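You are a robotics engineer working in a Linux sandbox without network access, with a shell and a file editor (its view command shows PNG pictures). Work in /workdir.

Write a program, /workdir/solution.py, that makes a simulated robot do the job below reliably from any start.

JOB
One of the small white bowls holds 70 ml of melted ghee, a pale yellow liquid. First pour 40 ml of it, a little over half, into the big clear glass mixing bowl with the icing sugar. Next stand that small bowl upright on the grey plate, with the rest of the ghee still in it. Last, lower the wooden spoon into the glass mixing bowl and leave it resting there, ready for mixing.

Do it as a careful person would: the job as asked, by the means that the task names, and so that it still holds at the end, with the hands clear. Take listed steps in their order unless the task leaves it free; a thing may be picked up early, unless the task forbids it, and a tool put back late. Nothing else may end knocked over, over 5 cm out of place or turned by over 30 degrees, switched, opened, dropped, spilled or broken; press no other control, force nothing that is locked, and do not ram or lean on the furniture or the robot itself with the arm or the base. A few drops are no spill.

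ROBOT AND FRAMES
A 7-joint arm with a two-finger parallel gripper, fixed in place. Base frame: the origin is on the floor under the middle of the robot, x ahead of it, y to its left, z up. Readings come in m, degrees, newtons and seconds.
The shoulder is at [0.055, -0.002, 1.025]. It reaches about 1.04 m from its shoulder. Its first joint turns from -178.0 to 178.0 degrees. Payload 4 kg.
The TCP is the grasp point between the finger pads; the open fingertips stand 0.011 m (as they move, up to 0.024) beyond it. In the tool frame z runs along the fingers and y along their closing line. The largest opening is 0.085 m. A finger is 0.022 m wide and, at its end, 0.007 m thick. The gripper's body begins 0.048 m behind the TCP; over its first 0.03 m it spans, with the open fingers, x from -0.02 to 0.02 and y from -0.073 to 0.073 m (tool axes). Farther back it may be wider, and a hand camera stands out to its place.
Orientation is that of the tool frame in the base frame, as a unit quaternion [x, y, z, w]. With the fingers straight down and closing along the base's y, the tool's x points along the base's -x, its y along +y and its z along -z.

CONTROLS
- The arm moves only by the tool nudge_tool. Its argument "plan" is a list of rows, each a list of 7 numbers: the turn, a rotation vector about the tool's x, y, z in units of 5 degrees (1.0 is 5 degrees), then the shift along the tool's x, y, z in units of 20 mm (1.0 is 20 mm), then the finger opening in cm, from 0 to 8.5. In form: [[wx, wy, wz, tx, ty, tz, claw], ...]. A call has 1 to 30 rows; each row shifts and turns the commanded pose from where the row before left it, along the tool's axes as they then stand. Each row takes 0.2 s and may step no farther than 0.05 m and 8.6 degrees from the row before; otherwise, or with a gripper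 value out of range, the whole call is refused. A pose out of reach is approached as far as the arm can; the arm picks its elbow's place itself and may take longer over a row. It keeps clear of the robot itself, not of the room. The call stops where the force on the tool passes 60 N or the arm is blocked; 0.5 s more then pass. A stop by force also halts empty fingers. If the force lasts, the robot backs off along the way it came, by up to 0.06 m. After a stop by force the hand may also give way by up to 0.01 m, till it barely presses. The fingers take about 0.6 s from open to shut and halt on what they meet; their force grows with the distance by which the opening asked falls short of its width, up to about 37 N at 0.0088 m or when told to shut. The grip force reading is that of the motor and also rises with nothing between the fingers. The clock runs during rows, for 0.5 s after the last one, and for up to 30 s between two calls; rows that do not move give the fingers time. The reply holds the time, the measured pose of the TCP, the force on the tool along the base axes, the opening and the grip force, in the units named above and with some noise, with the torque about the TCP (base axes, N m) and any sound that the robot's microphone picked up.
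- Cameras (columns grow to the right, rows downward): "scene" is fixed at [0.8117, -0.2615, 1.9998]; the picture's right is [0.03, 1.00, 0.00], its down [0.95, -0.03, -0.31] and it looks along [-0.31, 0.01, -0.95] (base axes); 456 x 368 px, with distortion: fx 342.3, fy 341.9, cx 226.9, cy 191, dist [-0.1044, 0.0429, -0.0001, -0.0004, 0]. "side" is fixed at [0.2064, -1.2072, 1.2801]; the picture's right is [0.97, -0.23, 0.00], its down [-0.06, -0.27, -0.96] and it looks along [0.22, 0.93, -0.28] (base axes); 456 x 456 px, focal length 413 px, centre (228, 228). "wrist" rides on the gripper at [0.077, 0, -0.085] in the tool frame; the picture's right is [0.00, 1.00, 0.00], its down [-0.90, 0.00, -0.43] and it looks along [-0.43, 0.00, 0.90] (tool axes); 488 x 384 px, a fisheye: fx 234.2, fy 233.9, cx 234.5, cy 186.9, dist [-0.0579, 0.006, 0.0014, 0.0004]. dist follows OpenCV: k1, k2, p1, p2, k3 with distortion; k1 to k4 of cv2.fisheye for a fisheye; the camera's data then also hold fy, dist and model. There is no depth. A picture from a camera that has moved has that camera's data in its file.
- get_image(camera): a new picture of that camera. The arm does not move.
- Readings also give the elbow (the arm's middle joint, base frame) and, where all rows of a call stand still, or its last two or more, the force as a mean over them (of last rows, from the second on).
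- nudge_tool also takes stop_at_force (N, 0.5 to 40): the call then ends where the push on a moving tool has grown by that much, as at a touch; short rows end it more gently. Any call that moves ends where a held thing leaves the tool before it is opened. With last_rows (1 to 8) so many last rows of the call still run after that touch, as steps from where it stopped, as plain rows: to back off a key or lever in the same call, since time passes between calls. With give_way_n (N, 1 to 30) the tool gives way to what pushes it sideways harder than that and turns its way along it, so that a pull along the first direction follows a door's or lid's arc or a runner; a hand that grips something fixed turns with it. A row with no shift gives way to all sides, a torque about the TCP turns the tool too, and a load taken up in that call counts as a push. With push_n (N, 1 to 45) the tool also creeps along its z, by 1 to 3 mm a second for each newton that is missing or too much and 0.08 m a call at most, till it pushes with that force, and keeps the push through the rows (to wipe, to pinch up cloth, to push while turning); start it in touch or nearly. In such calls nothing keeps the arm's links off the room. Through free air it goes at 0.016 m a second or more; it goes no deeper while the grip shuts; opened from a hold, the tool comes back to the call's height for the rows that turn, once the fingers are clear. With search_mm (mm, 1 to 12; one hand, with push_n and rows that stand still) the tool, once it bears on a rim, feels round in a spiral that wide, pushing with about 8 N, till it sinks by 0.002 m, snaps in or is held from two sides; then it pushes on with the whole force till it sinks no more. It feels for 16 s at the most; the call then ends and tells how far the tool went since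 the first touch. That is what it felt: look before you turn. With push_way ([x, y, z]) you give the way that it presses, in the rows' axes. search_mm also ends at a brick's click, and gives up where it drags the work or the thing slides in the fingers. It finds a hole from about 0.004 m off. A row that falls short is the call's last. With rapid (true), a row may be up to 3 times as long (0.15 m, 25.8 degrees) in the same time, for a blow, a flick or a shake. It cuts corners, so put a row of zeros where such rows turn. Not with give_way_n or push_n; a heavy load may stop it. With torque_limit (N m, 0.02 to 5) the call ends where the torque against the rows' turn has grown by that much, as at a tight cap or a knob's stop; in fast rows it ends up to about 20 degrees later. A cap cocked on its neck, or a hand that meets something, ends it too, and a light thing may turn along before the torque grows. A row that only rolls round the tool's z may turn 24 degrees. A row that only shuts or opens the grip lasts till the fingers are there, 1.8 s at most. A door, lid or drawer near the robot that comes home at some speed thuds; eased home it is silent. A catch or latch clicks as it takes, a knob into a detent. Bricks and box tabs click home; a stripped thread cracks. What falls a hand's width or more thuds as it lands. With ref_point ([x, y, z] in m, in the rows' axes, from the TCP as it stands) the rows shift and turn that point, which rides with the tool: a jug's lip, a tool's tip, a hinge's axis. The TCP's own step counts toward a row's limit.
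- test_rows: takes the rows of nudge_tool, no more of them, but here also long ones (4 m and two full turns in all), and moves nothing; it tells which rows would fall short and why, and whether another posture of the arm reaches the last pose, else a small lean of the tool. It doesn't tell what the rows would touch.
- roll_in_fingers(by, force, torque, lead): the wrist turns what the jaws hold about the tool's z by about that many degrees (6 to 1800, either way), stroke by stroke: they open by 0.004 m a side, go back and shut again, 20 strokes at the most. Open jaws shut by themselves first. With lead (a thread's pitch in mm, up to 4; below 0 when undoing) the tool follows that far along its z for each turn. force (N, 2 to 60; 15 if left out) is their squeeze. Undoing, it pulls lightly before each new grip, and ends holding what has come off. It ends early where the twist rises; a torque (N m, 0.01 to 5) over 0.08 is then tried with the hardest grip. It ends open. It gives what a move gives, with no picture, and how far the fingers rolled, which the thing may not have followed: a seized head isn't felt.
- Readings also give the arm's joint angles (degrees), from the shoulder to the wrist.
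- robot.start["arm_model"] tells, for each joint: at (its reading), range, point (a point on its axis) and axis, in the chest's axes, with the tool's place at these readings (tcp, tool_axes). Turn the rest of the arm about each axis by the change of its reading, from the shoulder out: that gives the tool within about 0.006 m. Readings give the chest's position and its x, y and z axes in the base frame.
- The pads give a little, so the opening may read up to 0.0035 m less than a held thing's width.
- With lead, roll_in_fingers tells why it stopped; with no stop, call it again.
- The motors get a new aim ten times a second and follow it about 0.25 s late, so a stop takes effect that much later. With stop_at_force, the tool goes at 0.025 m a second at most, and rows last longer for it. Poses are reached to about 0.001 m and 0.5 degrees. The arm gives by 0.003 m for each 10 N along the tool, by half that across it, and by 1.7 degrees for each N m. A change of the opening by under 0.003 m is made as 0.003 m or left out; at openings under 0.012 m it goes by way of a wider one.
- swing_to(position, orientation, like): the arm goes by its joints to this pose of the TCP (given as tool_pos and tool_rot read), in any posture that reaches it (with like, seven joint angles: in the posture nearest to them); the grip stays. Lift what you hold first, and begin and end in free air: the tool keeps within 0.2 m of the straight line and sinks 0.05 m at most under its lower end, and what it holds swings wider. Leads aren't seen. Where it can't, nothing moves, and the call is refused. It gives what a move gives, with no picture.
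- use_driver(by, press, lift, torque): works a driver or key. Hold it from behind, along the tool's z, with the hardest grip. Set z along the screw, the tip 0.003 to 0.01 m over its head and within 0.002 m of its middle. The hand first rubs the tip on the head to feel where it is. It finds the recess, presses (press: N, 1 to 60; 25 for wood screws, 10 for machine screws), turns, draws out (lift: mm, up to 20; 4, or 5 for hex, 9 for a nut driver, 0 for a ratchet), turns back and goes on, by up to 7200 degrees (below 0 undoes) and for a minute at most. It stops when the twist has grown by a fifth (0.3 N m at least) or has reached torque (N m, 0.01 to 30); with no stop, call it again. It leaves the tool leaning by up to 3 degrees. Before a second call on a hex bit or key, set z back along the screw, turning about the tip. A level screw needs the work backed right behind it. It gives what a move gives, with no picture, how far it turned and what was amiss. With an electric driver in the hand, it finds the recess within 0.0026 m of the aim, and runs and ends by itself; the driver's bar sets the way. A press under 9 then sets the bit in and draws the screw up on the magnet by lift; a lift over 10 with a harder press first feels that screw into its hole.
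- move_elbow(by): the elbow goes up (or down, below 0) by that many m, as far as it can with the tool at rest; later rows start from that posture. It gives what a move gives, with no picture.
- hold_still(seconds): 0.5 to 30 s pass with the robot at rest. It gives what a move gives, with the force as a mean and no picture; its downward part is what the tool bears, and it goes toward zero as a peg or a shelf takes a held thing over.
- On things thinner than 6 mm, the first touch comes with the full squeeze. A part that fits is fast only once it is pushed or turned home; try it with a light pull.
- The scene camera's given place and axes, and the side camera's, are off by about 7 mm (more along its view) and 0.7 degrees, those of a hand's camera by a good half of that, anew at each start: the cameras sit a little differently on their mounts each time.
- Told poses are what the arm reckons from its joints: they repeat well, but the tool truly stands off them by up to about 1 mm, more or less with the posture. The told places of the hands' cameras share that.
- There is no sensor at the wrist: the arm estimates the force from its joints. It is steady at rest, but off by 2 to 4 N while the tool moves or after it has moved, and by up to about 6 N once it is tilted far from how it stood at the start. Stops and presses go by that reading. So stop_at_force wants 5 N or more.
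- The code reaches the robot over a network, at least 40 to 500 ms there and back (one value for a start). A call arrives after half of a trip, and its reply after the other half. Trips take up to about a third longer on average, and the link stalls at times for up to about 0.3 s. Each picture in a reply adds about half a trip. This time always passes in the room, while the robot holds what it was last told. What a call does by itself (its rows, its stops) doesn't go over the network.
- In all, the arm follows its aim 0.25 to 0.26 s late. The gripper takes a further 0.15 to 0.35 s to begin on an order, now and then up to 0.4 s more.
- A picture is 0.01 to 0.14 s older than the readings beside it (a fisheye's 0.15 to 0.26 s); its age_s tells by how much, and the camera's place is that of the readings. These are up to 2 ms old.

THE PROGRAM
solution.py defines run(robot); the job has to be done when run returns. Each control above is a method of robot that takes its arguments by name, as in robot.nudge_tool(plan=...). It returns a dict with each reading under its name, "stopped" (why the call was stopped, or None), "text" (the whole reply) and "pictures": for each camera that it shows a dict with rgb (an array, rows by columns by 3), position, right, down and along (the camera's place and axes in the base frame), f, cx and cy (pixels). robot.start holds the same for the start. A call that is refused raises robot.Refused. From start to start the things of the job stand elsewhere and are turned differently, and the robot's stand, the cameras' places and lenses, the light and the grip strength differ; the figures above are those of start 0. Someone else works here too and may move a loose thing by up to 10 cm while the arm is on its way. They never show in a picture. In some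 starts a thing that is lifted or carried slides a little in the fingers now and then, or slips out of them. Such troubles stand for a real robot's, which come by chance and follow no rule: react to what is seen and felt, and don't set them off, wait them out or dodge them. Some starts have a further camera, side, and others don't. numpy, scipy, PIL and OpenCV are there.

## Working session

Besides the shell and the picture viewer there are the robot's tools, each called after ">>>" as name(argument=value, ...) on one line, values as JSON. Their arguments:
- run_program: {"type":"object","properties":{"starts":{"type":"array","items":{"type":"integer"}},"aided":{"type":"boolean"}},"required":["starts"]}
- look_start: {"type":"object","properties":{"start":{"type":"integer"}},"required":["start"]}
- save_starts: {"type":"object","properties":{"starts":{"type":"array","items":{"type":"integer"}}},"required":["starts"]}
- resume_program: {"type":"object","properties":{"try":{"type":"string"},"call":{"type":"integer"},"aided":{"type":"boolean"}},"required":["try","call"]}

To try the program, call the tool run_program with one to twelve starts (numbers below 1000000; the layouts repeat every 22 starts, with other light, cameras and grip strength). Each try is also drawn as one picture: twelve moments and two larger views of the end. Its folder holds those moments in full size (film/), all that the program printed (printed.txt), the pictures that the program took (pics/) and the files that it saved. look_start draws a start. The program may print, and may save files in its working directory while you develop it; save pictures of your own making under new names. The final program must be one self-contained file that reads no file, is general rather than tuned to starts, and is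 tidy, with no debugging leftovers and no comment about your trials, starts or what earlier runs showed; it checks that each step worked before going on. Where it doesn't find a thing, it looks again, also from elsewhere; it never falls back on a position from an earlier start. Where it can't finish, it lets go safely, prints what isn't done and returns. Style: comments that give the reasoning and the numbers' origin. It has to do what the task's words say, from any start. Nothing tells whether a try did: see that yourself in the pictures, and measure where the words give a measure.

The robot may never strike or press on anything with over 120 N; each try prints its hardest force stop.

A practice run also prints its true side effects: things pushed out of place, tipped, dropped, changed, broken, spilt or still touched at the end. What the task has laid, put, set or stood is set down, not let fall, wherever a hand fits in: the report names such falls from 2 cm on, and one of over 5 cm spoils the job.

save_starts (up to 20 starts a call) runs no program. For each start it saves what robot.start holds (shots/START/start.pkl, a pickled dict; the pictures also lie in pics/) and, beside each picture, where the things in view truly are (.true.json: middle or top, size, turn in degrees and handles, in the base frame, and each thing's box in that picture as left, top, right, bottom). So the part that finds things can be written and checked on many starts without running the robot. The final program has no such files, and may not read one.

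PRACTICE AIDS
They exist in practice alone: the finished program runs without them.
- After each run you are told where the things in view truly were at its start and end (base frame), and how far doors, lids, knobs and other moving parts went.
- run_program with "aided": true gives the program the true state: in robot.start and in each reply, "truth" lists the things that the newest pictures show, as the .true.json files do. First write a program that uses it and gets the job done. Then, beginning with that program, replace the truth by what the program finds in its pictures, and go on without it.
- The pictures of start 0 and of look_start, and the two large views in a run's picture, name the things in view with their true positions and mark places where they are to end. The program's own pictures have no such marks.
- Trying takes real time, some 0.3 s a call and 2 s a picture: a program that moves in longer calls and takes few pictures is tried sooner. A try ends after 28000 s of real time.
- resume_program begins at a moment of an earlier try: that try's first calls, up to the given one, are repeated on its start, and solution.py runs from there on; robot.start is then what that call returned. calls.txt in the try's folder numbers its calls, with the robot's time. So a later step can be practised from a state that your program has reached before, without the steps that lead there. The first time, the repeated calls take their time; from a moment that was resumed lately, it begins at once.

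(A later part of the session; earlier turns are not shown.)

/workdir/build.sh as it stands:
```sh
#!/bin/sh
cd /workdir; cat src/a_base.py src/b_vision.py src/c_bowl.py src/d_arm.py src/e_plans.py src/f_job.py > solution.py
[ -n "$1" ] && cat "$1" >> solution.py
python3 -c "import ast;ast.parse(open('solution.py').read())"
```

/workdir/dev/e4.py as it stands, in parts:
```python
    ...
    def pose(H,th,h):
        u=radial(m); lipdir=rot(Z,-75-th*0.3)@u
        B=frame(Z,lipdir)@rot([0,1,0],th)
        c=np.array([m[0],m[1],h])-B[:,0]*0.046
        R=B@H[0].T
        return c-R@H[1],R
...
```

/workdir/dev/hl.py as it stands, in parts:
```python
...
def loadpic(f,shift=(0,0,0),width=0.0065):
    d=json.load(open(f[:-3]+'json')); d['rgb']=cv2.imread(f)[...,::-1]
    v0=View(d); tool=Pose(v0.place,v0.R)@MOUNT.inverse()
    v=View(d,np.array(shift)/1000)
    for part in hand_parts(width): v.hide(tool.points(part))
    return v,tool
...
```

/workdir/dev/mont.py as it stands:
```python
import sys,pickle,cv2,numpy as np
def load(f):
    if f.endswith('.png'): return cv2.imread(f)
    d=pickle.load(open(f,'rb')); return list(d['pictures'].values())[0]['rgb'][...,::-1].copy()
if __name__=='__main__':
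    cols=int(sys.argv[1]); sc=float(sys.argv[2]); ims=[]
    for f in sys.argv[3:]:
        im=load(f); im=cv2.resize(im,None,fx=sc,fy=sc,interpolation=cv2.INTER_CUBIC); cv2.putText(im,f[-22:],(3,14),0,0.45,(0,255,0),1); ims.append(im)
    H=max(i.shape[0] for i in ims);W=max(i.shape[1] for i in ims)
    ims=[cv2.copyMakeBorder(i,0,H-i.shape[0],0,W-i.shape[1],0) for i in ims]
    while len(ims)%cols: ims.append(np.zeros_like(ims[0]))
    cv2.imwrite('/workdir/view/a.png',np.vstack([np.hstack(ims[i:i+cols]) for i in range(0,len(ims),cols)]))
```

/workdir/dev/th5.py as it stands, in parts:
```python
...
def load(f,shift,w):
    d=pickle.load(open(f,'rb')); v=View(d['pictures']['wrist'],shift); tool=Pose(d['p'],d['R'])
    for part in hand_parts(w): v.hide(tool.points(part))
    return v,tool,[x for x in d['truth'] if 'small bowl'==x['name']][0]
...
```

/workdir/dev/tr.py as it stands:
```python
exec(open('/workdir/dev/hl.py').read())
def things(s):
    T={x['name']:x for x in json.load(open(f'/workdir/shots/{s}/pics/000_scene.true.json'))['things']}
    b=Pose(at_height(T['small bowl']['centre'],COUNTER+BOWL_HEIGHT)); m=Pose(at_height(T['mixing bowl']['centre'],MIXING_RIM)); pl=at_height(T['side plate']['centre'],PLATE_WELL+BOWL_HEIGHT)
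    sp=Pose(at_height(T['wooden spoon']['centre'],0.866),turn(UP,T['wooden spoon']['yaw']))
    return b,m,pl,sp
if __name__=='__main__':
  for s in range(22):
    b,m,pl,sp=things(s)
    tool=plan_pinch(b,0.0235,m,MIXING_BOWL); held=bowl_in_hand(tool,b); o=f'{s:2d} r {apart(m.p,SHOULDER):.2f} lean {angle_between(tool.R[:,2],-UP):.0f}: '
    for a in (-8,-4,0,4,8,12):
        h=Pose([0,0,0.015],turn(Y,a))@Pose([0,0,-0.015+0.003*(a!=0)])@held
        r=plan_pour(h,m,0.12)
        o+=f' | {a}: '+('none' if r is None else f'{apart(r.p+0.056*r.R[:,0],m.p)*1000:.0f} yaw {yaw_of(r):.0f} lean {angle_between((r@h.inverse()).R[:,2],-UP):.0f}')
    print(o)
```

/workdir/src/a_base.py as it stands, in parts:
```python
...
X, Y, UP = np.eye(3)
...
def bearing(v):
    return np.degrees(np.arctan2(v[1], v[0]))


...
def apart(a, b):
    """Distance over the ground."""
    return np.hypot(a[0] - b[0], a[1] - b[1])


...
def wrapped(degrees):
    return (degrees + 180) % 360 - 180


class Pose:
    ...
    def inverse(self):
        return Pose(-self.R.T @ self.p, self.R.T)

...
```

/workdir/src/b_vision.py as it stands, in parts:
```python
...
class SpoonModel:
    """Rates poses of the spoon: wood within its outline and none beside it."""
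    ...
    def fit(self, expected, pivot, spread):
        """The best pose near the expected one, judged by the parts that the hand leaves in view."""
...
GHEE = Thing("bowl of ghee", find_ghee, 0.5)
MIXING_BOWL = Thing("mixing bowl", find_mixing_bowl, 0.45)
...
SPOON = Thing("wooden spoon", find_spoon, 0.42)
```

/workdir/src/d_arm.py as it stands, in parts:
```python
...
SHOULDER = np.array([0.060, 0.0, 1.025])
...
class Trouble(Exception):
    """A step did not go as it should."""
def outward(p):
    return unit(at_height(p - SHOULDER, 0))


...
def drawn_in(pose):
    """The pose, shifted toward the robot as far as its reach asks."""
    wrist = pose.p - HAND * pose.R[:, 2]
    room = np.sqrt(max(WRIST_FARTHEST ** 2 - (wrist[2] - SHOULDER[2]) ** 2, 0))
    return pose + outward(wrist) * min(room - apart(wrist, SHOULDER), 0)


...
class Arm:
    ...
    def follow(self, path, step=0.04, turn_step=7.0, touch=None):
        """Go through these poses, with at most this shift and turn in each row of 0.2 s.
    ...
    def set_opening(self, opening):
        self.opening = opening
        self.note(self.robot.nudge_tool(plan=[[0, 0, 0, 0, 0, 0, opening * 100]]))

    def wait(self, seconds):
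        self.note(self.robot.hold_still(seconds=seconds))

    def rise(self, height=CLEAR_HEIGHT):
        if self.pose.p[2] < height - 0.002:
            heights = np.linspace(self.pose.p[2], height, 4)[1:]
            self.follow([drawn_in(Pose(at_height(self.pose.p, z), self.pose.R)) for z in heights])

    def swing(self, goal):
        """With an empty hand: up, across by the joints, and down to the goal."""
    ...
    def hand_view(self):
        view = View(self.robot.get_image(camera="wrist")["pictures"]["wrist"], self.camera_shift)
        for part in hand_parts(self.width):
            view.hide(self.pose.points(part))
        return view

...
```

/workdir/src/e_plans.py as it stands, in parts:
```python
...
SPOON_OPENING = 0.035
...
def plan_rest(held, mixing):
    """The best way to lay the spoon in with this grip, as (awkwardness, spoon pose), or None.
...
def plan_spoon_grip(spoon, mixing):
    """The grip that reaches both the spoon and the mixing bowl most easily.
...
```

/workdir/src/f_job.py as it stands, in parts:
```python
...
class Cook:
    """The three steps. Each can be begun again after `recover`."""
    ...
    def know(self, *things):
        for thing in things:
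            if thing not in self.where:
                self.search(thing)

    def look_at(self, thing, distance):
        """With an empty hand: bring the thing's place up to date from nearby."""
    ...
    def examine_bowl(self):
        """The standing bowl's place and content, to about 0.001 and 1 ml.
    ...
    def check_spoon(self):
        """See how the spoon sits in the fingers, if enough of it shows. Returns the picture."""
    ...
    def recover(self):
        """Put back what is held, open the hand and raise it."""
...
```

View /workdir/view/a.png

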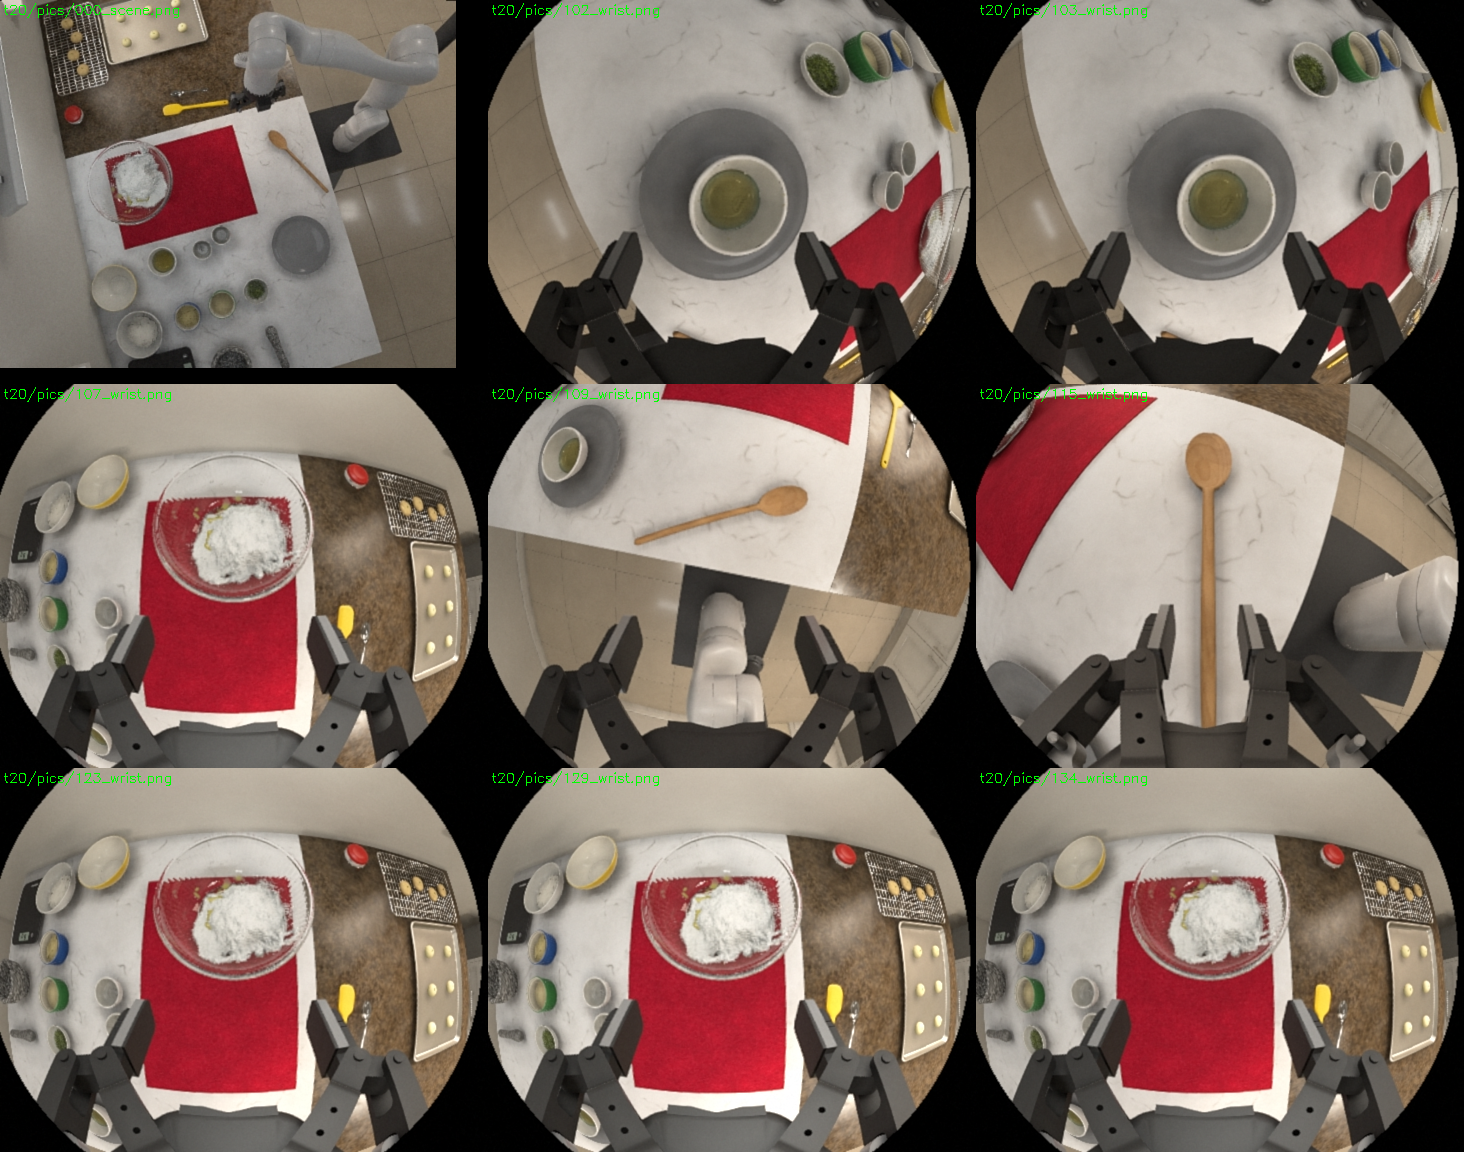

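```bash
cd /workdir; for s in 5 14 19; do ls runs/012_start$s/pics | grep png | tail -24 | tr '\n' ' '; echo; done; cat > dev/ts.py <<'E'
exec(open('/workdir/dev/tr.py').read().split("if __name__")[0])
for s in range(22):
    b,m,pl,sp=things(s)
    T={x['name']:x for x in json.load(open(f'/workdir/shots/{s}/pics/000_scene.true.json'))['things']}
    try:
        tool=plan_spoon_grip(sp,m); held=tool.inverse()@sp; aw,rest,side,roll=plan_rest(held,m); g=held.inverse()
        print(s,f"r {apart(sp.p,SHOULDER):.2f} z {T['wooden spoon']['centre'][2]} along {g.p[0]*1000:.0f} lean {np.degrees(np.arcsin(g.R[0,2])):.0f} flip {g.R[0,0]<0:d} side {side} roll {roll} yawrel {wrapped(bearing(sp.R[:,0])-bearing(outward(sp.p))):.0f} mix r {apart(m.p,SHOULDER):.2f}")
    except Trouble as e: print(s,e, f"r {apart(sp.p,SHOULDER):.2f} yawrel {wrapped(bearing(sp.R[:,0])-bearing(outward(sp.p))):.0f} mix r {apart(m.p,SHOULDER):.2f}")
E
python3 dev/ts.py
```

```text
101_wrist.png 102_wrist.png 106_wrist.png 108_wrist.png 113_wrist.png 123_wrist.png 125_wrist.png 130_wrist.png 140_wrist.png 143_wrist.png 148_wrist.png 158_wrist.png 160_wrist.png 165_wrist.png 170_wrist.png 177_wrist.png 179_wrist.png 184_wrist.png 194_wrist.png 196_wrist.png 200_wrist.png 206_wrist.png 212_wrist.png 219_wrist.png 
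067_wrist.png 071_wrist.png 074_wrist.png 076_wrist.png 079_wrist.png 081_wrist.png 085_wrist.png 087_wrist.png 089_wrist.png 093_wrist.png 095_wrist.png 097_wrist.png 100_wrist.png 107_wrist.png 108_wrist.png 111_wrist.png 115_wrist.png 121_wrist.png 131_wrist.png 134_wrist.png 140_wrist.png 145_wrist.png 151_wrist.png 159_wrist.png 
046_wrist.png 060_wrist.png 062_wrist.png 065_wrist.png 067_wrist.png 070_wrist.png 073_wrist.png 075_wrist.png 078_wrist.png 081_wrist.png 084_wrist.png 086_wrist.png 088_wrist.png 095_wrist.png 096_wrist.png 100_wrist.png 104_wrist.png 110_wrist.png 119_wrist.png 123_wrist.png 129_wrist.png 134_wrist.png 139_wrist.png 147_wrist.png 
0 r 0.54 z 0.868 along -38 lean 10 flip 0 side 105 roll 10 yawrel -7 mix r 0.66
1 r 0.62 z 0.869 along -35 lean 0 flip 0 side 90 roll 30 yawrel -141 mix r 0.83
2 r 0.58 z 0.868 along -45 lean 40 flip 0 side 180 roll 0 yawrel -73 mix r 0.78
3 r 0.21 z 0.868 along -31 lean -15 flip 0 side 90 roll 0 yawrel -19 mix r 0.62
4 r 0.27 z 0.868 along -34 lean -5 flip 0 side 105 roll 30 yawrel -41 mix r 0.79
5 r 0.40 z 0.868 along -38 lean 10 flip 0 side 120 roll 30 yawrel 138 mix r 0.80
6 r 0.70 z 0.868 along -12 lean -10 flip 0 side 90 roll 20 yawrel 144 mix r 0.74
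7 r 0.28 z 0.868 along -44 lean 35 flip 0 side 180 roll 0 yawrel -82 mix r 0.75
8 r 0.65 z 0.868 along -34 lean -5 flip 0 side 105 roll 30 yawrel 163 mix r 0.80
9 r 0.64 z 0.868 along -35 lean 0 flip 0 side 90 roll 30 yawrel 146 mix r 0.83
10 r 0.26 z 0.868 along -36 lean 5 flip 0 side 120 roll 20 yawrel -157 mix r 0.71
11 r 0.43 z 0.868 along -11 lean -15 flip 0 side 90 roll 10 yawrel 167 mix r 0.68
12 r 0.59 z 0.868 along -36 lean 5 flip 0 side 90 roll 40 yawrel 123 mix r 0.88
13 r 0.72 z 0.868 along -31 lean -15 flip 0 side 75 roll 20 yawrel 163 mix r 0.80
14 r 0.64 z 0.868 along -34 lean -5 flip 0 side 105 roll 30 yawrel 147 mix r 0.80
15 the spoon can't be brought to the mixing bowl within the arm's reach r 0.76 yawrel 120 mix r 0.88
16 r 0.69 z 0.868 along -43 lean 30 flip 0 side 150 roll 10 yawrel -45 mix r 0.75
17 r 0.71 z 0.868 along -12 lean -10 flip 0 side 75 roll 30 yawrel 161 mix r 0.88
18 r 0.25 z 0.868 along -14 lean -5 flip 0 side 105 roll 10 yawrel 46 mix r 0.61
19 r 0.65 z 0.868 along -46 lean 45 flip 0 side 180 roll 0 yawrel -21 mix r 0.82
20 r 0.24 z 0.868 along -65 lean 40 flip 0 side 180 roll 0 yawrel -76 mix r 0.80
21 r 0.61 z 0.868 along -44 lean 35 flip 0 side 165 roll 10 yawrel -68 mix r 0.76
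```

```bash
cd /workdir; python3 dev/mont.py 3 1 runs/012_start5/pics/{113,130,165,170,200,206}_wrist.png runs/012_start14/pics/{121,140}_wrist.png runs/012_start19/pics/110_wrist.png; python3 - <<'E'
exec(open('/workdir/dev/hl.py').read())
for f in ['5/pics/113','5/pics/130','5/pics/165','5/pics/170','5/pics/200','5/pics/206','14/pics/121','14/pics/140','14/pics/145','19/pics/110','19/pics/129','19/pics/134']:
    v,t=loadpic(f'/workdir/runs/012_start{f}_wrist.png'); print(f,t.p*1000,t.R[:,2]*100)
E
cat shots/5/pics/000_scene.true.json | head -60
```

```text
5/pics/113 [ 238.6 -392.6  937. ] [  4.2  16.4 -98.6]
5/pics/130 [ 286.4 -455.6  937. ] [  5.4  16.2 -98.5]
5/pics/165 [ 290.5 -463.3  937.5] [  5.3  16.6 -98.5]
5/pics/170 [ 289.6 -472.5  927.4] [  5.2  16.7 -98.5]
5/pics/200 [ 287.9 -469.9  937.6] [  5.1  16.3 -98.5]
5/pics/206 [ 286.8 -478.5  927.4] [  5.   16.4 -98.5]
14/pics/121 [ 377.4 -592.5  935.6] [ -0.   -8.5 -99.6]
14/pics/140 [ 313.8 -569.8  936. ] [  -0.2   -0.1 -100. ]
14/pics/145 [ 312.6 -565.7  925.5] [  -0.3   -0.2 -100. ]
19/pics/110 [ 299.8 -536.   937.3] [  0.3 -64.1 -76.8]
19/pics/129 [ 233.  -528.4  936.6] [ -2.1 -64.4 -76.5]
19/pics/134 [ 231.  -525.2  927. ] [ -1.6 -64.1 -76.7]
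{"time_s": 0.0, "things": [{"name": "small bowl", "centre": [0.81, 0.21, 0.888], "size": [0.095, 0.093, 0.056], "yaw": 173.0, "tilt": 0, "foot_top_z": [0.86, 0.916], "box": [321, 188, 343, 209]}, {"name": "mixing bowl", "centre": [0.854, -0.129, 0.919], "size": [0.28, 0.28, 0.115], "yaw": -97.0, "tilt": 0, "foot_top_z": [0.862, 0.977], "box": [263, 231, 331, 302]}, {"name": "side plate", "centre": [0.309, 0.208, 0.87], "size": [0.2, 0.197, 0.02], "yaw": -154.0, "tilt": 0, "foot_top_z": [0.86, 0.88], "box": [225, 114, 267, 153]}, {"name": "wooden spoon", "centre": [0.249, -0.354, 0.868], "size": [0.299, 0.048, 0.016], "yaw": 76.0, "tilt": 0, "foot_top_z": [0.86, 0.876], "handles": [[0.234, -0.412, 0.866]], "box": [130, 194, 185, 235]}, {"name": "spatula", "centre": [0.58, -0.335, 0.864], "size": [0.24, 0.04, 0.009], "yaw": -8.0, "tilt": 3, "foot_top_z": [0.858, 0.87], "box": [196, 239, 235, 281]}]}
```

View /workdir/view/a.png

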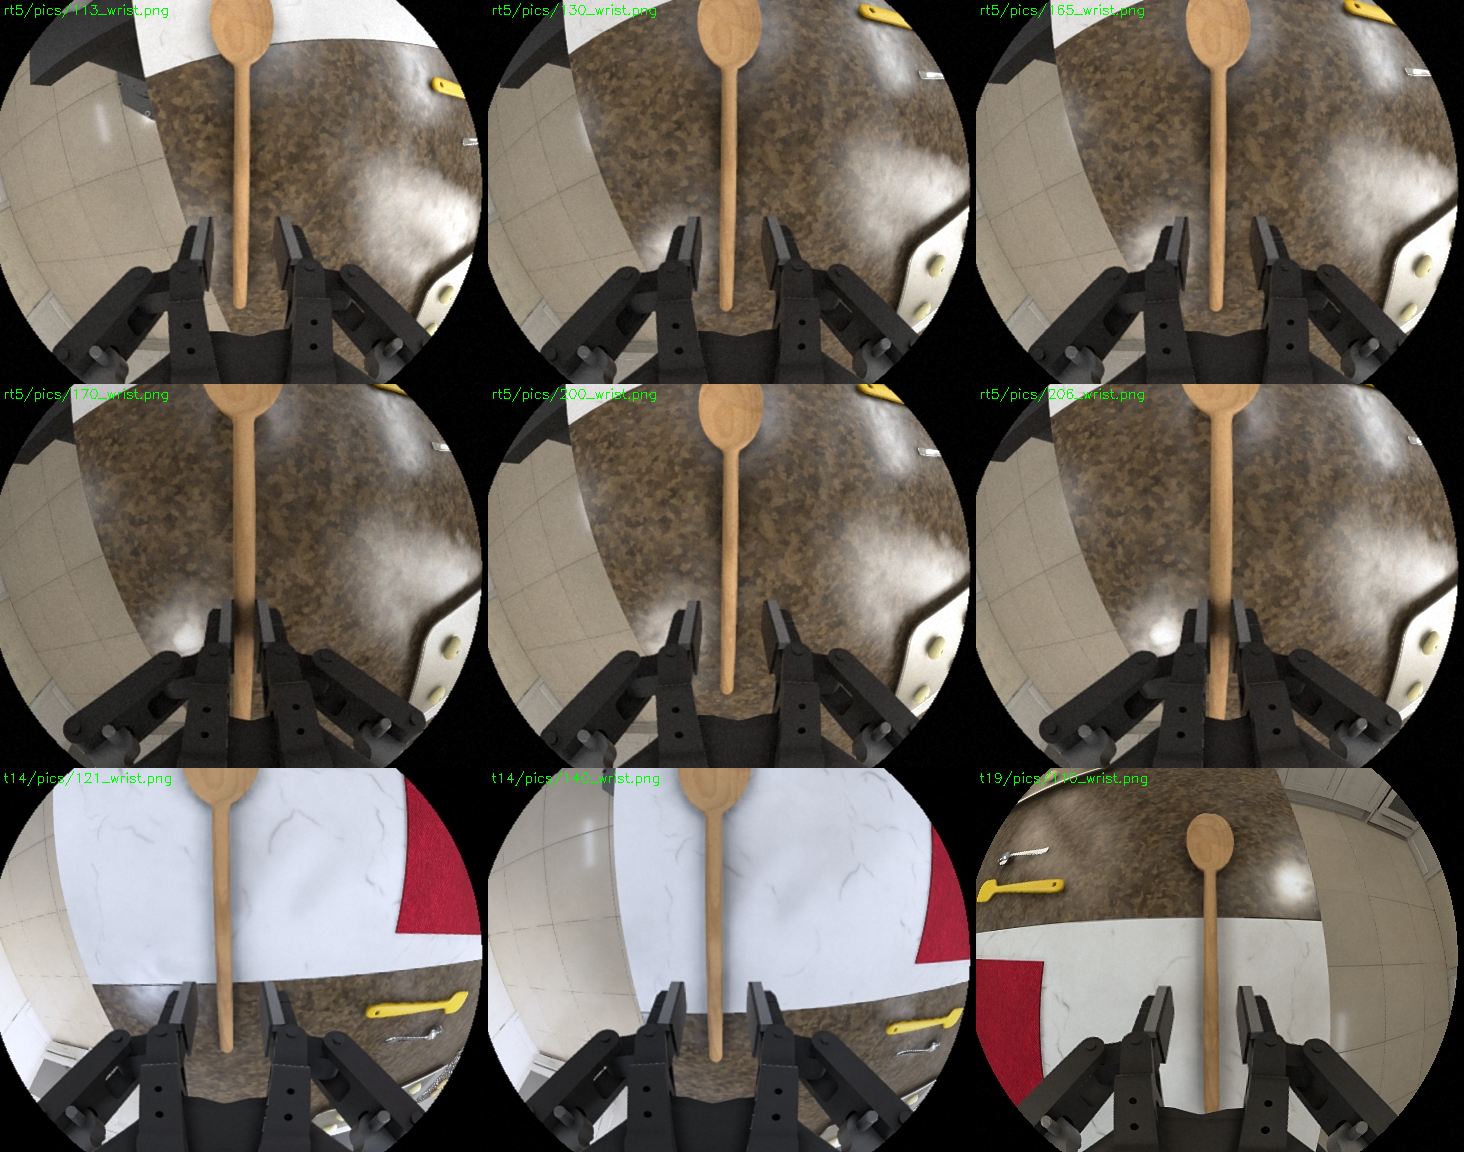

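```bash
cd /workdir; cat dev/x_weigh.py | head -60; cat > dev/x_spoon.py <<'E'


def run(robot):
    np.set_printoptions(suppress=True, precision=1, linewidth=200)
    cook = Cook(robot); arm = cook.arm
    last = {}
    note = arm.note
    def note2(r):
        last['r'] = r
        return note(r)
    arm.note = note2
    cook.know(MIXING_BOWL, GHEE)
    cook.examine_bowl()
    def truth():
        r = robot.get_image(camera='scene')
        r2 = robot.get_image(camera='wrist')
        T = {t['name']: t for t in r['truth'] + r2['truth']} if isinstance(r['truth'], list) else {t['name']: t for t in r['truth']['things'] + r2['truth']['things']}
        return T.get('wooden spoon')
    cook.look_at(MIXING_BOWL, 0.3)
    for extra in (0, -0.0015, -0.003, 0, -0.0015):
      try:
        arm.opening = 0.085
        cook.look_at(SPOON, 0.28)
        spoon = cook.where[SPOON]
        tool = plan_spoon_grip(spoon, cook.where[MIXING_BOWL])
        held = tool.inverse() @ spoon
        arm.set_opening(SPOON_OPENING)
        arm.swing(tool + UP * 0.05)
        spoon, score = SpoonModel(arm.hand_view()).fit(spoon, spoon, [0.005, 0.005, 0, 0, 0, 1.5])
        t = truth(); print('--- extra', extra, 'lean', np.degrees(np.arcsin(held.inverse().R[0, 2])).round(), 'lying err', (np.array(t['centre']) - spoon.p) * 1000, t['yaw'], bearing(spoon.R[:, 0]))
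        tool = spoon @ held.inverse() + UP * extra
        arm.follow([tool + UP * 0.015], step=0.02)
        print('above', last['r']['ft_force'])
        print('touch', arm.follow([tool], step=0.005, touch=8), (arm.pose.p - tool.p) * 1000, last['r']['ft_force'])
        arm.set_opening(0); arm.wait(0.5)
        print('shut', arm.width, (arm.pose.p - tool.p) * 1000, last['r']['ft_force'], last['r']['grasp_force'])
        if arm.width < 0.008: raise Trouble('missed')
        cook.holding, cook.held, cook.taken_from = SPOON, arm.pose.inverse() @ spoon, spoon
        held0 = cook.held
        for h in (0.04, 0.03):
            arm.follow([drawn_in(arm.pose + UP * h)], step=0.015)
            cook.check_spoon(); t = truth()
            print('   true-nominal', (np.array(t['centre']) - (arm.pose @ held0).p) * 1000, 'tilt', t['tilt'], t['foot_top_z'], 'w', arm.width)
        arm.follow([tool + UP * 0.02]); arm.follow([tool], step=0.005, touch=8)
        cook.holding = None
        arm.set_opening(SPOON_OPENING)
      except Trouble as e:
        print('trouble', e, arm.width); cook.holding = None; cook.recover()
    arm.rise()
E
./build.sh dev/x_spoon.py
```

```text
def run(robot):
    cook = Cook(robot)
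    T = robot.start["truth"]
    D = {(0.587, -0.394): 0.25, (0.757, -0.452): 0.2, (0.588, -0.431): 0.2, (0.746, -0.475): 0.15, (0.663, -0.5): 0.15, (0.639, -0.472): 0.15}
    m = [t for t in T if t["name"] == "mixing bowl"][0]["centre"]
    sc = [dict(centre=[0.92, D[min(D, key=lambda k: apart(k, m))], 0.87])]
    for _ in range(8):
        try:
            cook.pour_ghee()
            break
        except Trouble as t:
            print("trouble", t)
            cook.recover()
    c = np.array(sc[0]["centre"])
    spot = at_height(c - 0.03 * outward(c), 0.878 + BOWL_HEIGHT)
    standing = plan_stand(cook.held, spot)
    cook.move_bowl([lifted(cook.bowl(), cook.held)])
    cook.carry_bowl(lifted(standing, cook.held))
    cook.check_bowl(0)
    cook.move_bowl([standing + UP * 0.04], step=0.015)
    cook.set_bowl_down(standing)
    cook.arm.opening = 0.085
    cook.arm.rise()
    for d in (0.13, 0.2):
        cook.arm.follow(viewpoint(standing.p, d))
        fit = cook.see_standing_bowl(Pose(standing.p))
        print("standing", ml_at(fit.depth))
```

>>> run_program(starts=[5,12,19], aided=true)

```text
start 5: the program ran to its end; ended at 188 s after 121 calls; force stops 0; side effects: wooden spoon was let fall 3 cm into its place; picture: runs/013_start5/film.png
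truly, at the start (base frame, m): small bowl middle [0.81, 0.21, 0.888], turned 173.0 degrees; mixing bowl middle [0.854, -0.129, 0.919], turned -97.0 degrees; side plate middle [0.309, 0.208, 0.87], turned -154.0 degrees; wooden spoon middle [0.249, -0.354, 0.868], turned 76.0 degrees; spatula middle [0.58, -0.335, 0.864], turned -8.0 degrees
truly, at the end (base frame, m): small bowl middle [0.81, 0.21, 0.888], turned 173.0 degrees; mixing bowl middle [0.854, -0.129, 0.919], turned -97.0 degrees; side plate middle [0.309, 0.208, 0.87], turned -154.0 degrees; wooden spoon middle [0.253, -0.359, 0.868], turned 78.0 degrees; linen drawer middle [0.413, -0.47, 0.742], slid to 0.0 (shut 0.0, open 0.34); spatula middle [0.58, -0.335, 0.864], turned -8.0 degrees; teaspoon middle [0.59, -0.395, 0.867], turned -5.0 degrees
truly, parts that move: kitchen scale tare button slides from 0 (shut) to 2 (open) mm: -0 at the start, -0 to -0 on the way, -0 at the end; utensil drawer slides from 0 (shut) to 340 (open) mm: 0 at the start, 0 to 0 on the way, 0 at the end; linen drawer slides from 0 (shut) to 340 (open) mm: 0 at the start, 0 to 0 on the way, 0 at the end
#examine shift [-5.2  0.2  1.3] ml [np.float64(69.99065271606108), np.float64(71.73896858948203)]
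--- extra 0 lean 10.0 lying err [2.8 9.7 2. ] 76.0 75.94651525757871
above [1.3, 0.9, 0.9]
touch False [-0.4  0.1 -0.3] [0.9, -0.1, 0.3]
shut 0.012 [-0.4 -0.1 -0.2] [1.1, -0.3, 0.1] 32.4
#spoon held 0.53 [ 7.3 -0.5 -2.3] [-0.   3.4  0.1] w 0.012
   true-nominal [ 3.7 10.   2.1] tilt 3 [0.898, 0.917] w 0.012
#spoon held 0.54 [ 2.9 -0.2 -3.9] [0.  4.7 0. ] w 0.012
   true-nominal [3.7 9.4 1.8] tilt 3 [0.929, 0.948] w 0.012
--- extra -0.0015 lean 10.0 lying err [2.6 9.5 2. ] 76.0 76.36085246021275
above [0.4, 0.8, 0.6]
touch False [-0.3 -0.2 -0. ] [2.0, 0.8, 0.9]
shut 0.012 [-0.3 -0.2 -0. ] [1.9, 0.8, 0.8] 32.8
#spoon held 0.53 [ 5.9  0.4 -1.5] [-0.   2.6 -0.4] w 0.012
   true-nominal [2.6 8.8 1.5] tilt 13 [0.894, 0.921] w 0.012
#spoon held 0.53 [ 0.4  0.2 -0. ] [-0.   0.7 -0.1] w 0.012
   true-nominal [2.5 8.8 1.7] tilt 13 [0.924, 0.951] w 0.012
--- extra -0.003 lean 10.0 lying err [ 2.4 10.   2. ] 77.0 76.86699833547443
above [0.2, -0.5, 0.3]
touch False [ 0.2  0.1 -0.1] [0.6, 0.0, 2.0]
shut 0.012 [-0.5 -0.3  1.2] [0.4, 0.3, 2.5] 32.7
#spoon held 0.52 [ 4.7  0.6 -2.4] [-0.   4.3 -0.1] w 0.0115
   true-nominal [ 3.   9.5 -3. ] tilt 8 [0.878, 0.926] w 0.0115
#spoon held 0.53 [ 4.3 -0.5 -4.2] [ 0.   5.9 -0.4] w 0.0115
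   true-nominal [ 3.2  9.4 -3.1] tilt 8 [0.908, 0.956] w 0.0115
--- extra 0 lean 10.0 lying err [2. 7. 2.] 77.0 76.7143744934394
above [0.5, 0.3, -0.7]
touch False [-0.2  0.2 -0.6] [-1.2, 0.0, 1.0]
shut 0.012 [-0.2  0.1 -0.5] [-1.4, 0.0, 1.2] 32.7
#spoon held 0.51 [1.3 0.4 0. ] [-0. -0. -0.] w 0.012
   true-nominal [2.5 6.3 1.7] tilt 1 [0.899, 0.916] w 0.012
#spoon held 0.53 [ 2.4  0.2 -2.3] [ 0.   3.8 -0.2] w 0.012
   true-nominal [2.4 6.3 1.4] tilt 1 [0.929, 0.947] w 0.012
--- extra -0.0015 lean 10.0 lying err [2.4 8.9 2. ] 77.0 76.89550658267109
above [0.8, 0.1, 1.0]
touch False [-0.1 -0.8  0.5] [0.2, -0.2, -0.2]
shut 0.012 [-0.1 -0.8  0.5] [-0.1, -0.3, -0.4] 32.8
trouble the spoon slipped out of the fingers 0.0023

start 12: the program ran to its end; ended at 225 s after 130 calls; force stops 0; side effects: none; picture: runs/013_start12/film.png
truly, at the start (base frame, m): small bowl middle [0.799, -0.175, 0.888], turned -169.0 degrees; mixing bowl middle [0.769, -0.524, 0.919], turned 87.0 degrees; side plate middle [0.265, -0.261, 0.87], turned 179.0 degrees; wooden spoon middle [0.279, -0.547, 0.868], turned 55.0 degrees; dish of chopped pistachios middle [0.55, -0.05, 0.875], turned -90.0 degrees; pestle middle [0.53, 0.15, 0.879], turned -82.0 degrees
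truly, at the end (base frame, m): small bowl middle [0.799, -0.175, 0.888], turned -169.0 degrees; mixing bowl middle [0.769, -0.524, 0.919], turned 87.0 degrees; side plate middle [0.265, -0.261, 0.87], turned 179.0 degrees; wooden spoon middle [0.309, -0.601, 0.868], turned 53.0 degrees; spatula middle [0.58, -0.735, 0.864], turned -8.0 degrees
truly, parts that move: kitchen scale tare button slides from 0 (shut) to 2 (open) mm: -0 at the start, -0 to -0 on the way, -0 at the end; utensil drawer slides from 0 (shut) to 340 (open) mm: 0 at the start, 0 to 0 on the way, 0 at the end
#examine shift [0.5 5.4 4.9] ml [np.float64(68.94785340160026), np.float64(70.7485949953901)]
--- extra 0 lean 5.0 lying err [4.4 8.3 2. ] 55.0 54.71394729603033
above [-0.7, 0.7, 0.6]
touch False [-0.   0.7  0.1] [-0.7, 2.6, 0.7]
shut 0.0119 [-0.2  0.6 -0.1] [-0.9, 1.4, 0.8] 34.8
#spoon held 0.72 [-4.7 -0.2 -3.2] [-0.   5.1 -0.3] w 0.0119
   true-nominal [5.1 7.5 1.9] tilt 2 [0.899, 0.917] w 0.0119
#spoon held 0.74 [-1.5 -0.1 -3. ] [-0.   5.2 -0.1] w 0.0119
   true-nominal [5.8 7.2 1.4] tilt 2 [0.929, 0.947] w 0.0119
--- extra -0.0015 lean 5.0 lying err [1.4 2.3 2. ] 55.0 54.58828275726263
above [0.4, 0.7, -1.1]
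touch False [ 0.   0.7 -0.4] [0.6, 1.7, -0.2]
shut 0.0119 [-0.4  0.6  0.4] [-0.2, 1.8, 1.2] 35.1
#spoon held 0.71 [-4.5  0.1 -2.9] [-0.   4.4 -0.1] w 0.0119
   true-nominal [0.8 1.4 2.2] tilt 0 [0.9, 0.916] w 0.0119
#spoon held 0.73 [-2.2 -0.3 -3.1] [-0.   5.9 -0.1] w 0.0119
   true-nominal [1.3 1.5 2. ] tilt 0 [0.93, 0.946] w 0.0119
--- extra -0.003 lean 5.0 lying err [1.  1.8 2. ] 54.0 54.120869096861334
above [-0.1, 2.1, 0.7]
touch False [ 0.2 -0.2  0.5] [-1.3, 1.3, 2.0]
shut 0.0119 [ 0.3 -0.4  1.7] [-1.2, -1.5, 3.6] 35.1
#spoon held 0.72 [ 1.3 -0.8 -3.7] [-0.   5.5 -0.1] w 0.0119
   true-nominal [2.  0.7 1.3] tilt 2 [0.898, 0.915] w 0.0119
#spoon held 0.73 [-0.8 -0.2 -2.7] [-0.   4.  -0.1] w 0.0119
   true-nominal [1.7 0.9 1.3] tilt 2 [0.927, 0.945] w 0.0119
--- extra 0 lean 5.0 lying err [ 28.9 -46.7   2. ] 53.0 53.80235019883506
above [-1.1, 3.5, 1.4]
touch False [ 0.  -0.2 -0.3] [-2.0, 1.4, 1.7]
shut 0.0 [ 0.  -0.2  0. ] [-1.9, 1.3, 1.6] 26.2
trouble missed 0.0
--- extra -0.0015 lean 0.0 lying err [2.1 3.1 2. ] 53.0 52.5276083583624
above [-1.9, 1.1, 0.2]
touch False [ 0.5  0.2 -0.9] [0.2, 0.6, 0.0]
shut 0.0119 [0.2 0.  0.4] [-0.4, 1.5, 2.6] 34.7
#spoon held 0.73 [ 2.1 -0.6 -2.8] [ 0.   4.2 -0.1] w 0.0119
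   true-nominal [2.3 2.  2.5] tilt 2 [0.898, 0.915] w 0.0119
#spoon held 0.74 [-0.1 -0.1 -2.1] [0.  2.6 0.1] w 0.0119
   true-nominal [2.4 2.3 2.1] tilt 2 [0.928, 0.946] w 0.0119

start 19: the program ran to its end; ended at 169 s after 135 calls; force stops 0; side effects: none; picture: runs/013_start19/film.png
truly, at the start (base frame, m): small bowl middle [0.811, -0.118, 0.888], turned 108.0 degrees; mixing bowl middle [0.734, -0.459, 0.919], turned -17.0 degrees; side plate middle [0.298, -0.017, 0.87], turned 62.0 degrees; wooden spoon middle [0.298, -0.602, 0.868], turned -89.0 degrees
truly, at the end (base frame, m): small bowl middle [0.811, -0.118, 0.888], turned 108.0 degrees; mixing bowl middle [0.734, -0.459, 0.919], turned -17.0 degrees; side plate middle [0.298, -0.017, 0.87], turned 62.0 degrees; wooden spoon middle [0.254, -0.516, 0.865], turned -97.0 degrees
truly, parts that move: kitchen scale tare button slides from 0 (shut) to 2 (open) mm: -0 at the start, -0 to -0 on the way, -0 at the end
#examine shift [ 3.8 -0.1  7. ] ml [np.float64(69.42522226720689), np.float64(71.34409222682102)]
--- extra 0 lean 45.0 lying err [-5.6 75.6  2. ] -89.0 -89.89344513752096
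above [-1.6, -1.5, -0.7]
touch False [-0.6 -0.4  0.8] [-3.9, -1.0, 0.1]
shut 0.0109 [-0.5 -0.4  0.7] [-4.0, -1.3, 0.4] 36.7
#spoon held 0.08 [-11.8  -1.   -4.6] [-0.   7.7  0. ] w 0.0109
   true-nominal [-0.9 75.6  2.1] tilt 8 [0.896, 0.92] w 0.0109
trouble stopped in row 3: the held thing left the tool; the commanded pose is now the measured one 0.0
--- extra -0.0015 lean 45.0 lying err [  0.2 -12.7  -1. ] -99.0 -98.85644849030712
above [-4.0, -2.1, -0.1]
touch False [ 0.1 -0.2 -0.2] [-3.3, -1.1, -0.8]
shut 0.0115 [ 0.1 -0.2  0.3] [-3.5, -1.4, -0.1] 37.2
#spoon held 0.61 [-3.4  1.2 -0.5] [0.  0.4 0.1] w 0.0115
   true-nominal [ -0.6 -12.9  -1.7] tilt 174 [0.893, 0.915] w 0.0115
#spoon held 0.59 [ 0.6  0.2 -0.2] [-0.  -0.   0.1] w 0.0115
   true-nominal [ -0.8 -12.   -1.4] tilt 174 [0.923, 0.945] w 0.0115
--- extra -0.003 lean 45.0 lying err [ -0.2 -12.3  -1. ] -99.0 -98.55628872313902
above [-2.3, -1.5, 1.3]
touch False [ 1.  -0.5  0.5] [-3.7, -0.6, 2.4]
shut 0.0115 [ 0.9 -0.4  1.5] [-3.6, -0.3, 2.5] 36.9
#spoon held 0.60 [-2.6 -0.4 -0.6] [0.  0.2 0.1] w 0.0115
   true-nominal [ -0.4 -12.3  -1.3] tilt 175 [0.892, 0.913] w 0.0115
#spoon held 0.59 [ 0.1  0.1 -0.1] [ 0.  -0.   0.2] w 0.0115
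   true-nominal [ -0.1 -13.1  -1.9] tilt 175 [0.922, 0.943] w 0.0115
--- extra 0 lean 45.0 lying err [  0.4 -13.9  -1. ] -98.0 -97.56075407381603
above [-2.6, -1.1, 1.3]
touch False [ 0.  -0.5 -0.3] [-3.0, -1.2, 0.8]
shut 0.0115 [ 0.  -0.4 -0. ] [-2.9, -1.1, 1.2] 37.1
#spoon held 0.60 [-3.4 -0.6 -0.4] [ 0.   0.2 -0.1] w 0.0115
   true-nominal [ -0.9 -13.8  -1.7] tilt 174 [0.893, 0.915] w 0.0115
#spoon held 0.58 [ 0.8 -0.3 -0.3] [-0.  -0.1 -0.1] w 0.0115
   true-nominal [ -0.5 -13.4  -1.9] tilt 174 [0.923, 0.945] w 0.0115
--- extra -0.0015 lean 45.0 lying err [  0.1 -12.6  -1. ] -97.0 -96.98017132754502
above [-4.1, -1.2, 0.0]
touch False [-0.4 -0.  -0. ] [-2.9, -2.5, 2.5]
shut 0.0115 [-0.1  0.1  0.3] [-2.9, -2.6, 2.4] 36.6
#spoon held 0.62 [-4.3  0.5 -2.3] [-0.   3.5 -0. ] w 0.0115
   true-nominal [ -1.  -13.   -4.9] tilt 173 [0.883, 0.92] w 0.0115
#spoon held 0.59 [-0.1  0.  -0.2] [-0.  -0.1 -0.1] w 0.0115
   true-nominal [ -2.  -12.9  -4.2] tilt 173 [0.913, 0.95] w 0.0115
```

```bash
cd /workdir; head -14 runs/012_start5/printed.txt; ls runs/012_start5/pics | grep png | head -24 | tr '\n' ' '; sed -n 15,45p runs/012_start5/calls.txt | tr '\n' ';'
```

```text
#examine shift [-4.87425463 -0.17309438  0.83407723] ml [np.float64(69.5119668589469), np.float64(71.19110640191812)]
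#bowl overlap 21.0 tilt 0.7 ml 73.7 score 0.92 w 0.0057 [-1.  43.2 15.9]
#bowl overlap 20.4 tilt 0.9 ml 60.2 score 1.00 w 0.0057 [-0.9 43.2 16.6]
#bowl overlap 20.8 tilt 1.0 ml 72.7 score 0.96 w 0.0057 [-1.  43.2 16. ]
#bowl overlap 19.0 tilt 2.1 ml 48.2 score 1.00 w 0.0053 [-0.4 43.2 17.9]
#bowl overlap 18.5 tilt 0.4 ml 68.3 score 1.00 w 0.0053 [-0.5 43.2 18.4]
Could not yet pour 40 ml of ghee into the mixing bowl: with this grip the mixing bowl is out of reach.
#set down True gap 0.1
#examine shift [-4.80194245  0.32428921  1.0598005 ] ml [np.float64(37.58727823135331), np.float64(38.73321771799886)]
#bowl overlap 25.4 tilt 1.0 ml 36.4 score 1.00 w 0.0061 [ 0.3 43.2 11.7]
#bowl overlap 23.5 tilt 2.2 ml 36.1 score 0.97 w 0.0057 [ 0.1 43.2 13.5]
#bowl overlap 23.7 tilt 0.4 ml 36.5 score 1.00 w 0.0057 [-0.7 43.2 13. ]
#bowl overlap 22.2 tilt 0.5 ml 39.3 score 1.00 w 0.0057 [-1.  43.2 14.5]
#bowl overlap 21.7 tilt 0.7 ml 35.2 score 1.00 w 0.0057 [-0.3 43.2 15.5]
000_scene.png 000_side.png 000_wrist.png 003_wrist.png 005_wrist.png 008_wrist.png 010_wrist.png 013_wrist.png 016_wrist.png 018_wrist.png 021_wrist.png 023_wrist.png 027_wrist.png 047_wrist.png 049_wrist.png 052_wrist.png 054_wrist.png 057_wrist.png 060_wrist.png 062_wrist.png 065_wrist.png 067_wrist.png 071_wrist.png 081_wrist.png 15 28.1 s get_image;16 30.6 s nudge_tool;17 30.7 s get_image;18 33.0 s nudge_tool;19 33.1 s get_image;20 35.6 s nudge_tool;21 37.7 s hold_still;22 37.9 s get_image;23 41.0 s nudge_tool;24 44.2 s nudge_tool;25 46.9 s hold_still;26 50.5 s nudge_tool;27 51.3 s nudge_tool;28 55.7 s nudge_tool;29 57.3 s nudge_tool;30 59.3 s nudge_tool;31 60.5 s nudge_tool;32 62.1 s nudge_tool;33 62.9 s nudge_tool;34 64.7 s nudge_tool;35 66.3 s nudge_tool;36 69.2 s swing_to;37 69.3 s get_image;38 71.6 s nudge_tool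;39 71.8 s get_image;40 75.6 s nudge_tool;41 75.7 s get_image;42 78.9 s nudge_tool;43 79.0 s get_image;44 81.8 s nudge_tool;45 81.9 s get_image;
```

```bash
cd /workdir; python3 dev/mont.py 3 1.1 shots/{15,37,17,12,13,6}/pics/000_scene.png; python3 - <<'E'
import pickle
d=pickle.load(open('/workdir/shots/15/start.pkl','rb')); print(d['arm_model'])
E
grep -l test_rows dev/*.py
```

```text
{'at': [-48.79, 5.58, 26.73, 75.6, -2.53, 99.42, -105.05], 'range': [[-175.0, 175.0], [-126.0, 126.0], [-175.0, 175.0], [2.0, 145.0], [-175.0, 175.0], [-117.0, 117.0], [-175.0, 175.0]], 'point': [[0.06, 0.0, -0.1284], [0.056, -0.0035, 0.0], [0.0646, -0.0231, 0.2094], [0.0843, -0.0369, 0.4185], [0.1437, -0.2339, 0.4523], [0.1709, -0.3348, 0.4696], [0.171, -0.3348, 0.3021]], 'axis': [[0.0, 0.0, 1.0], [0.7523, 0.6588, 0.0], [-0.0641, 0.0732, -0.9953], [0.9668, 0.2516, -0.0438], [-0.2554, 0.9529, -0.1634], [0.9659, 0.2588, -0.0002], [0.0003, -0.0002, 1.0]], 'slides': [False, False, False, False, False, False, False], 'tcp': [0.171, -0.3347, 0.1601], 'tool_axes': [[-1.0, 0.0009, 0.0003], [0.0009, 1.0, 0.0002], [-0.0003, 0.0002, -1.0]]}
```

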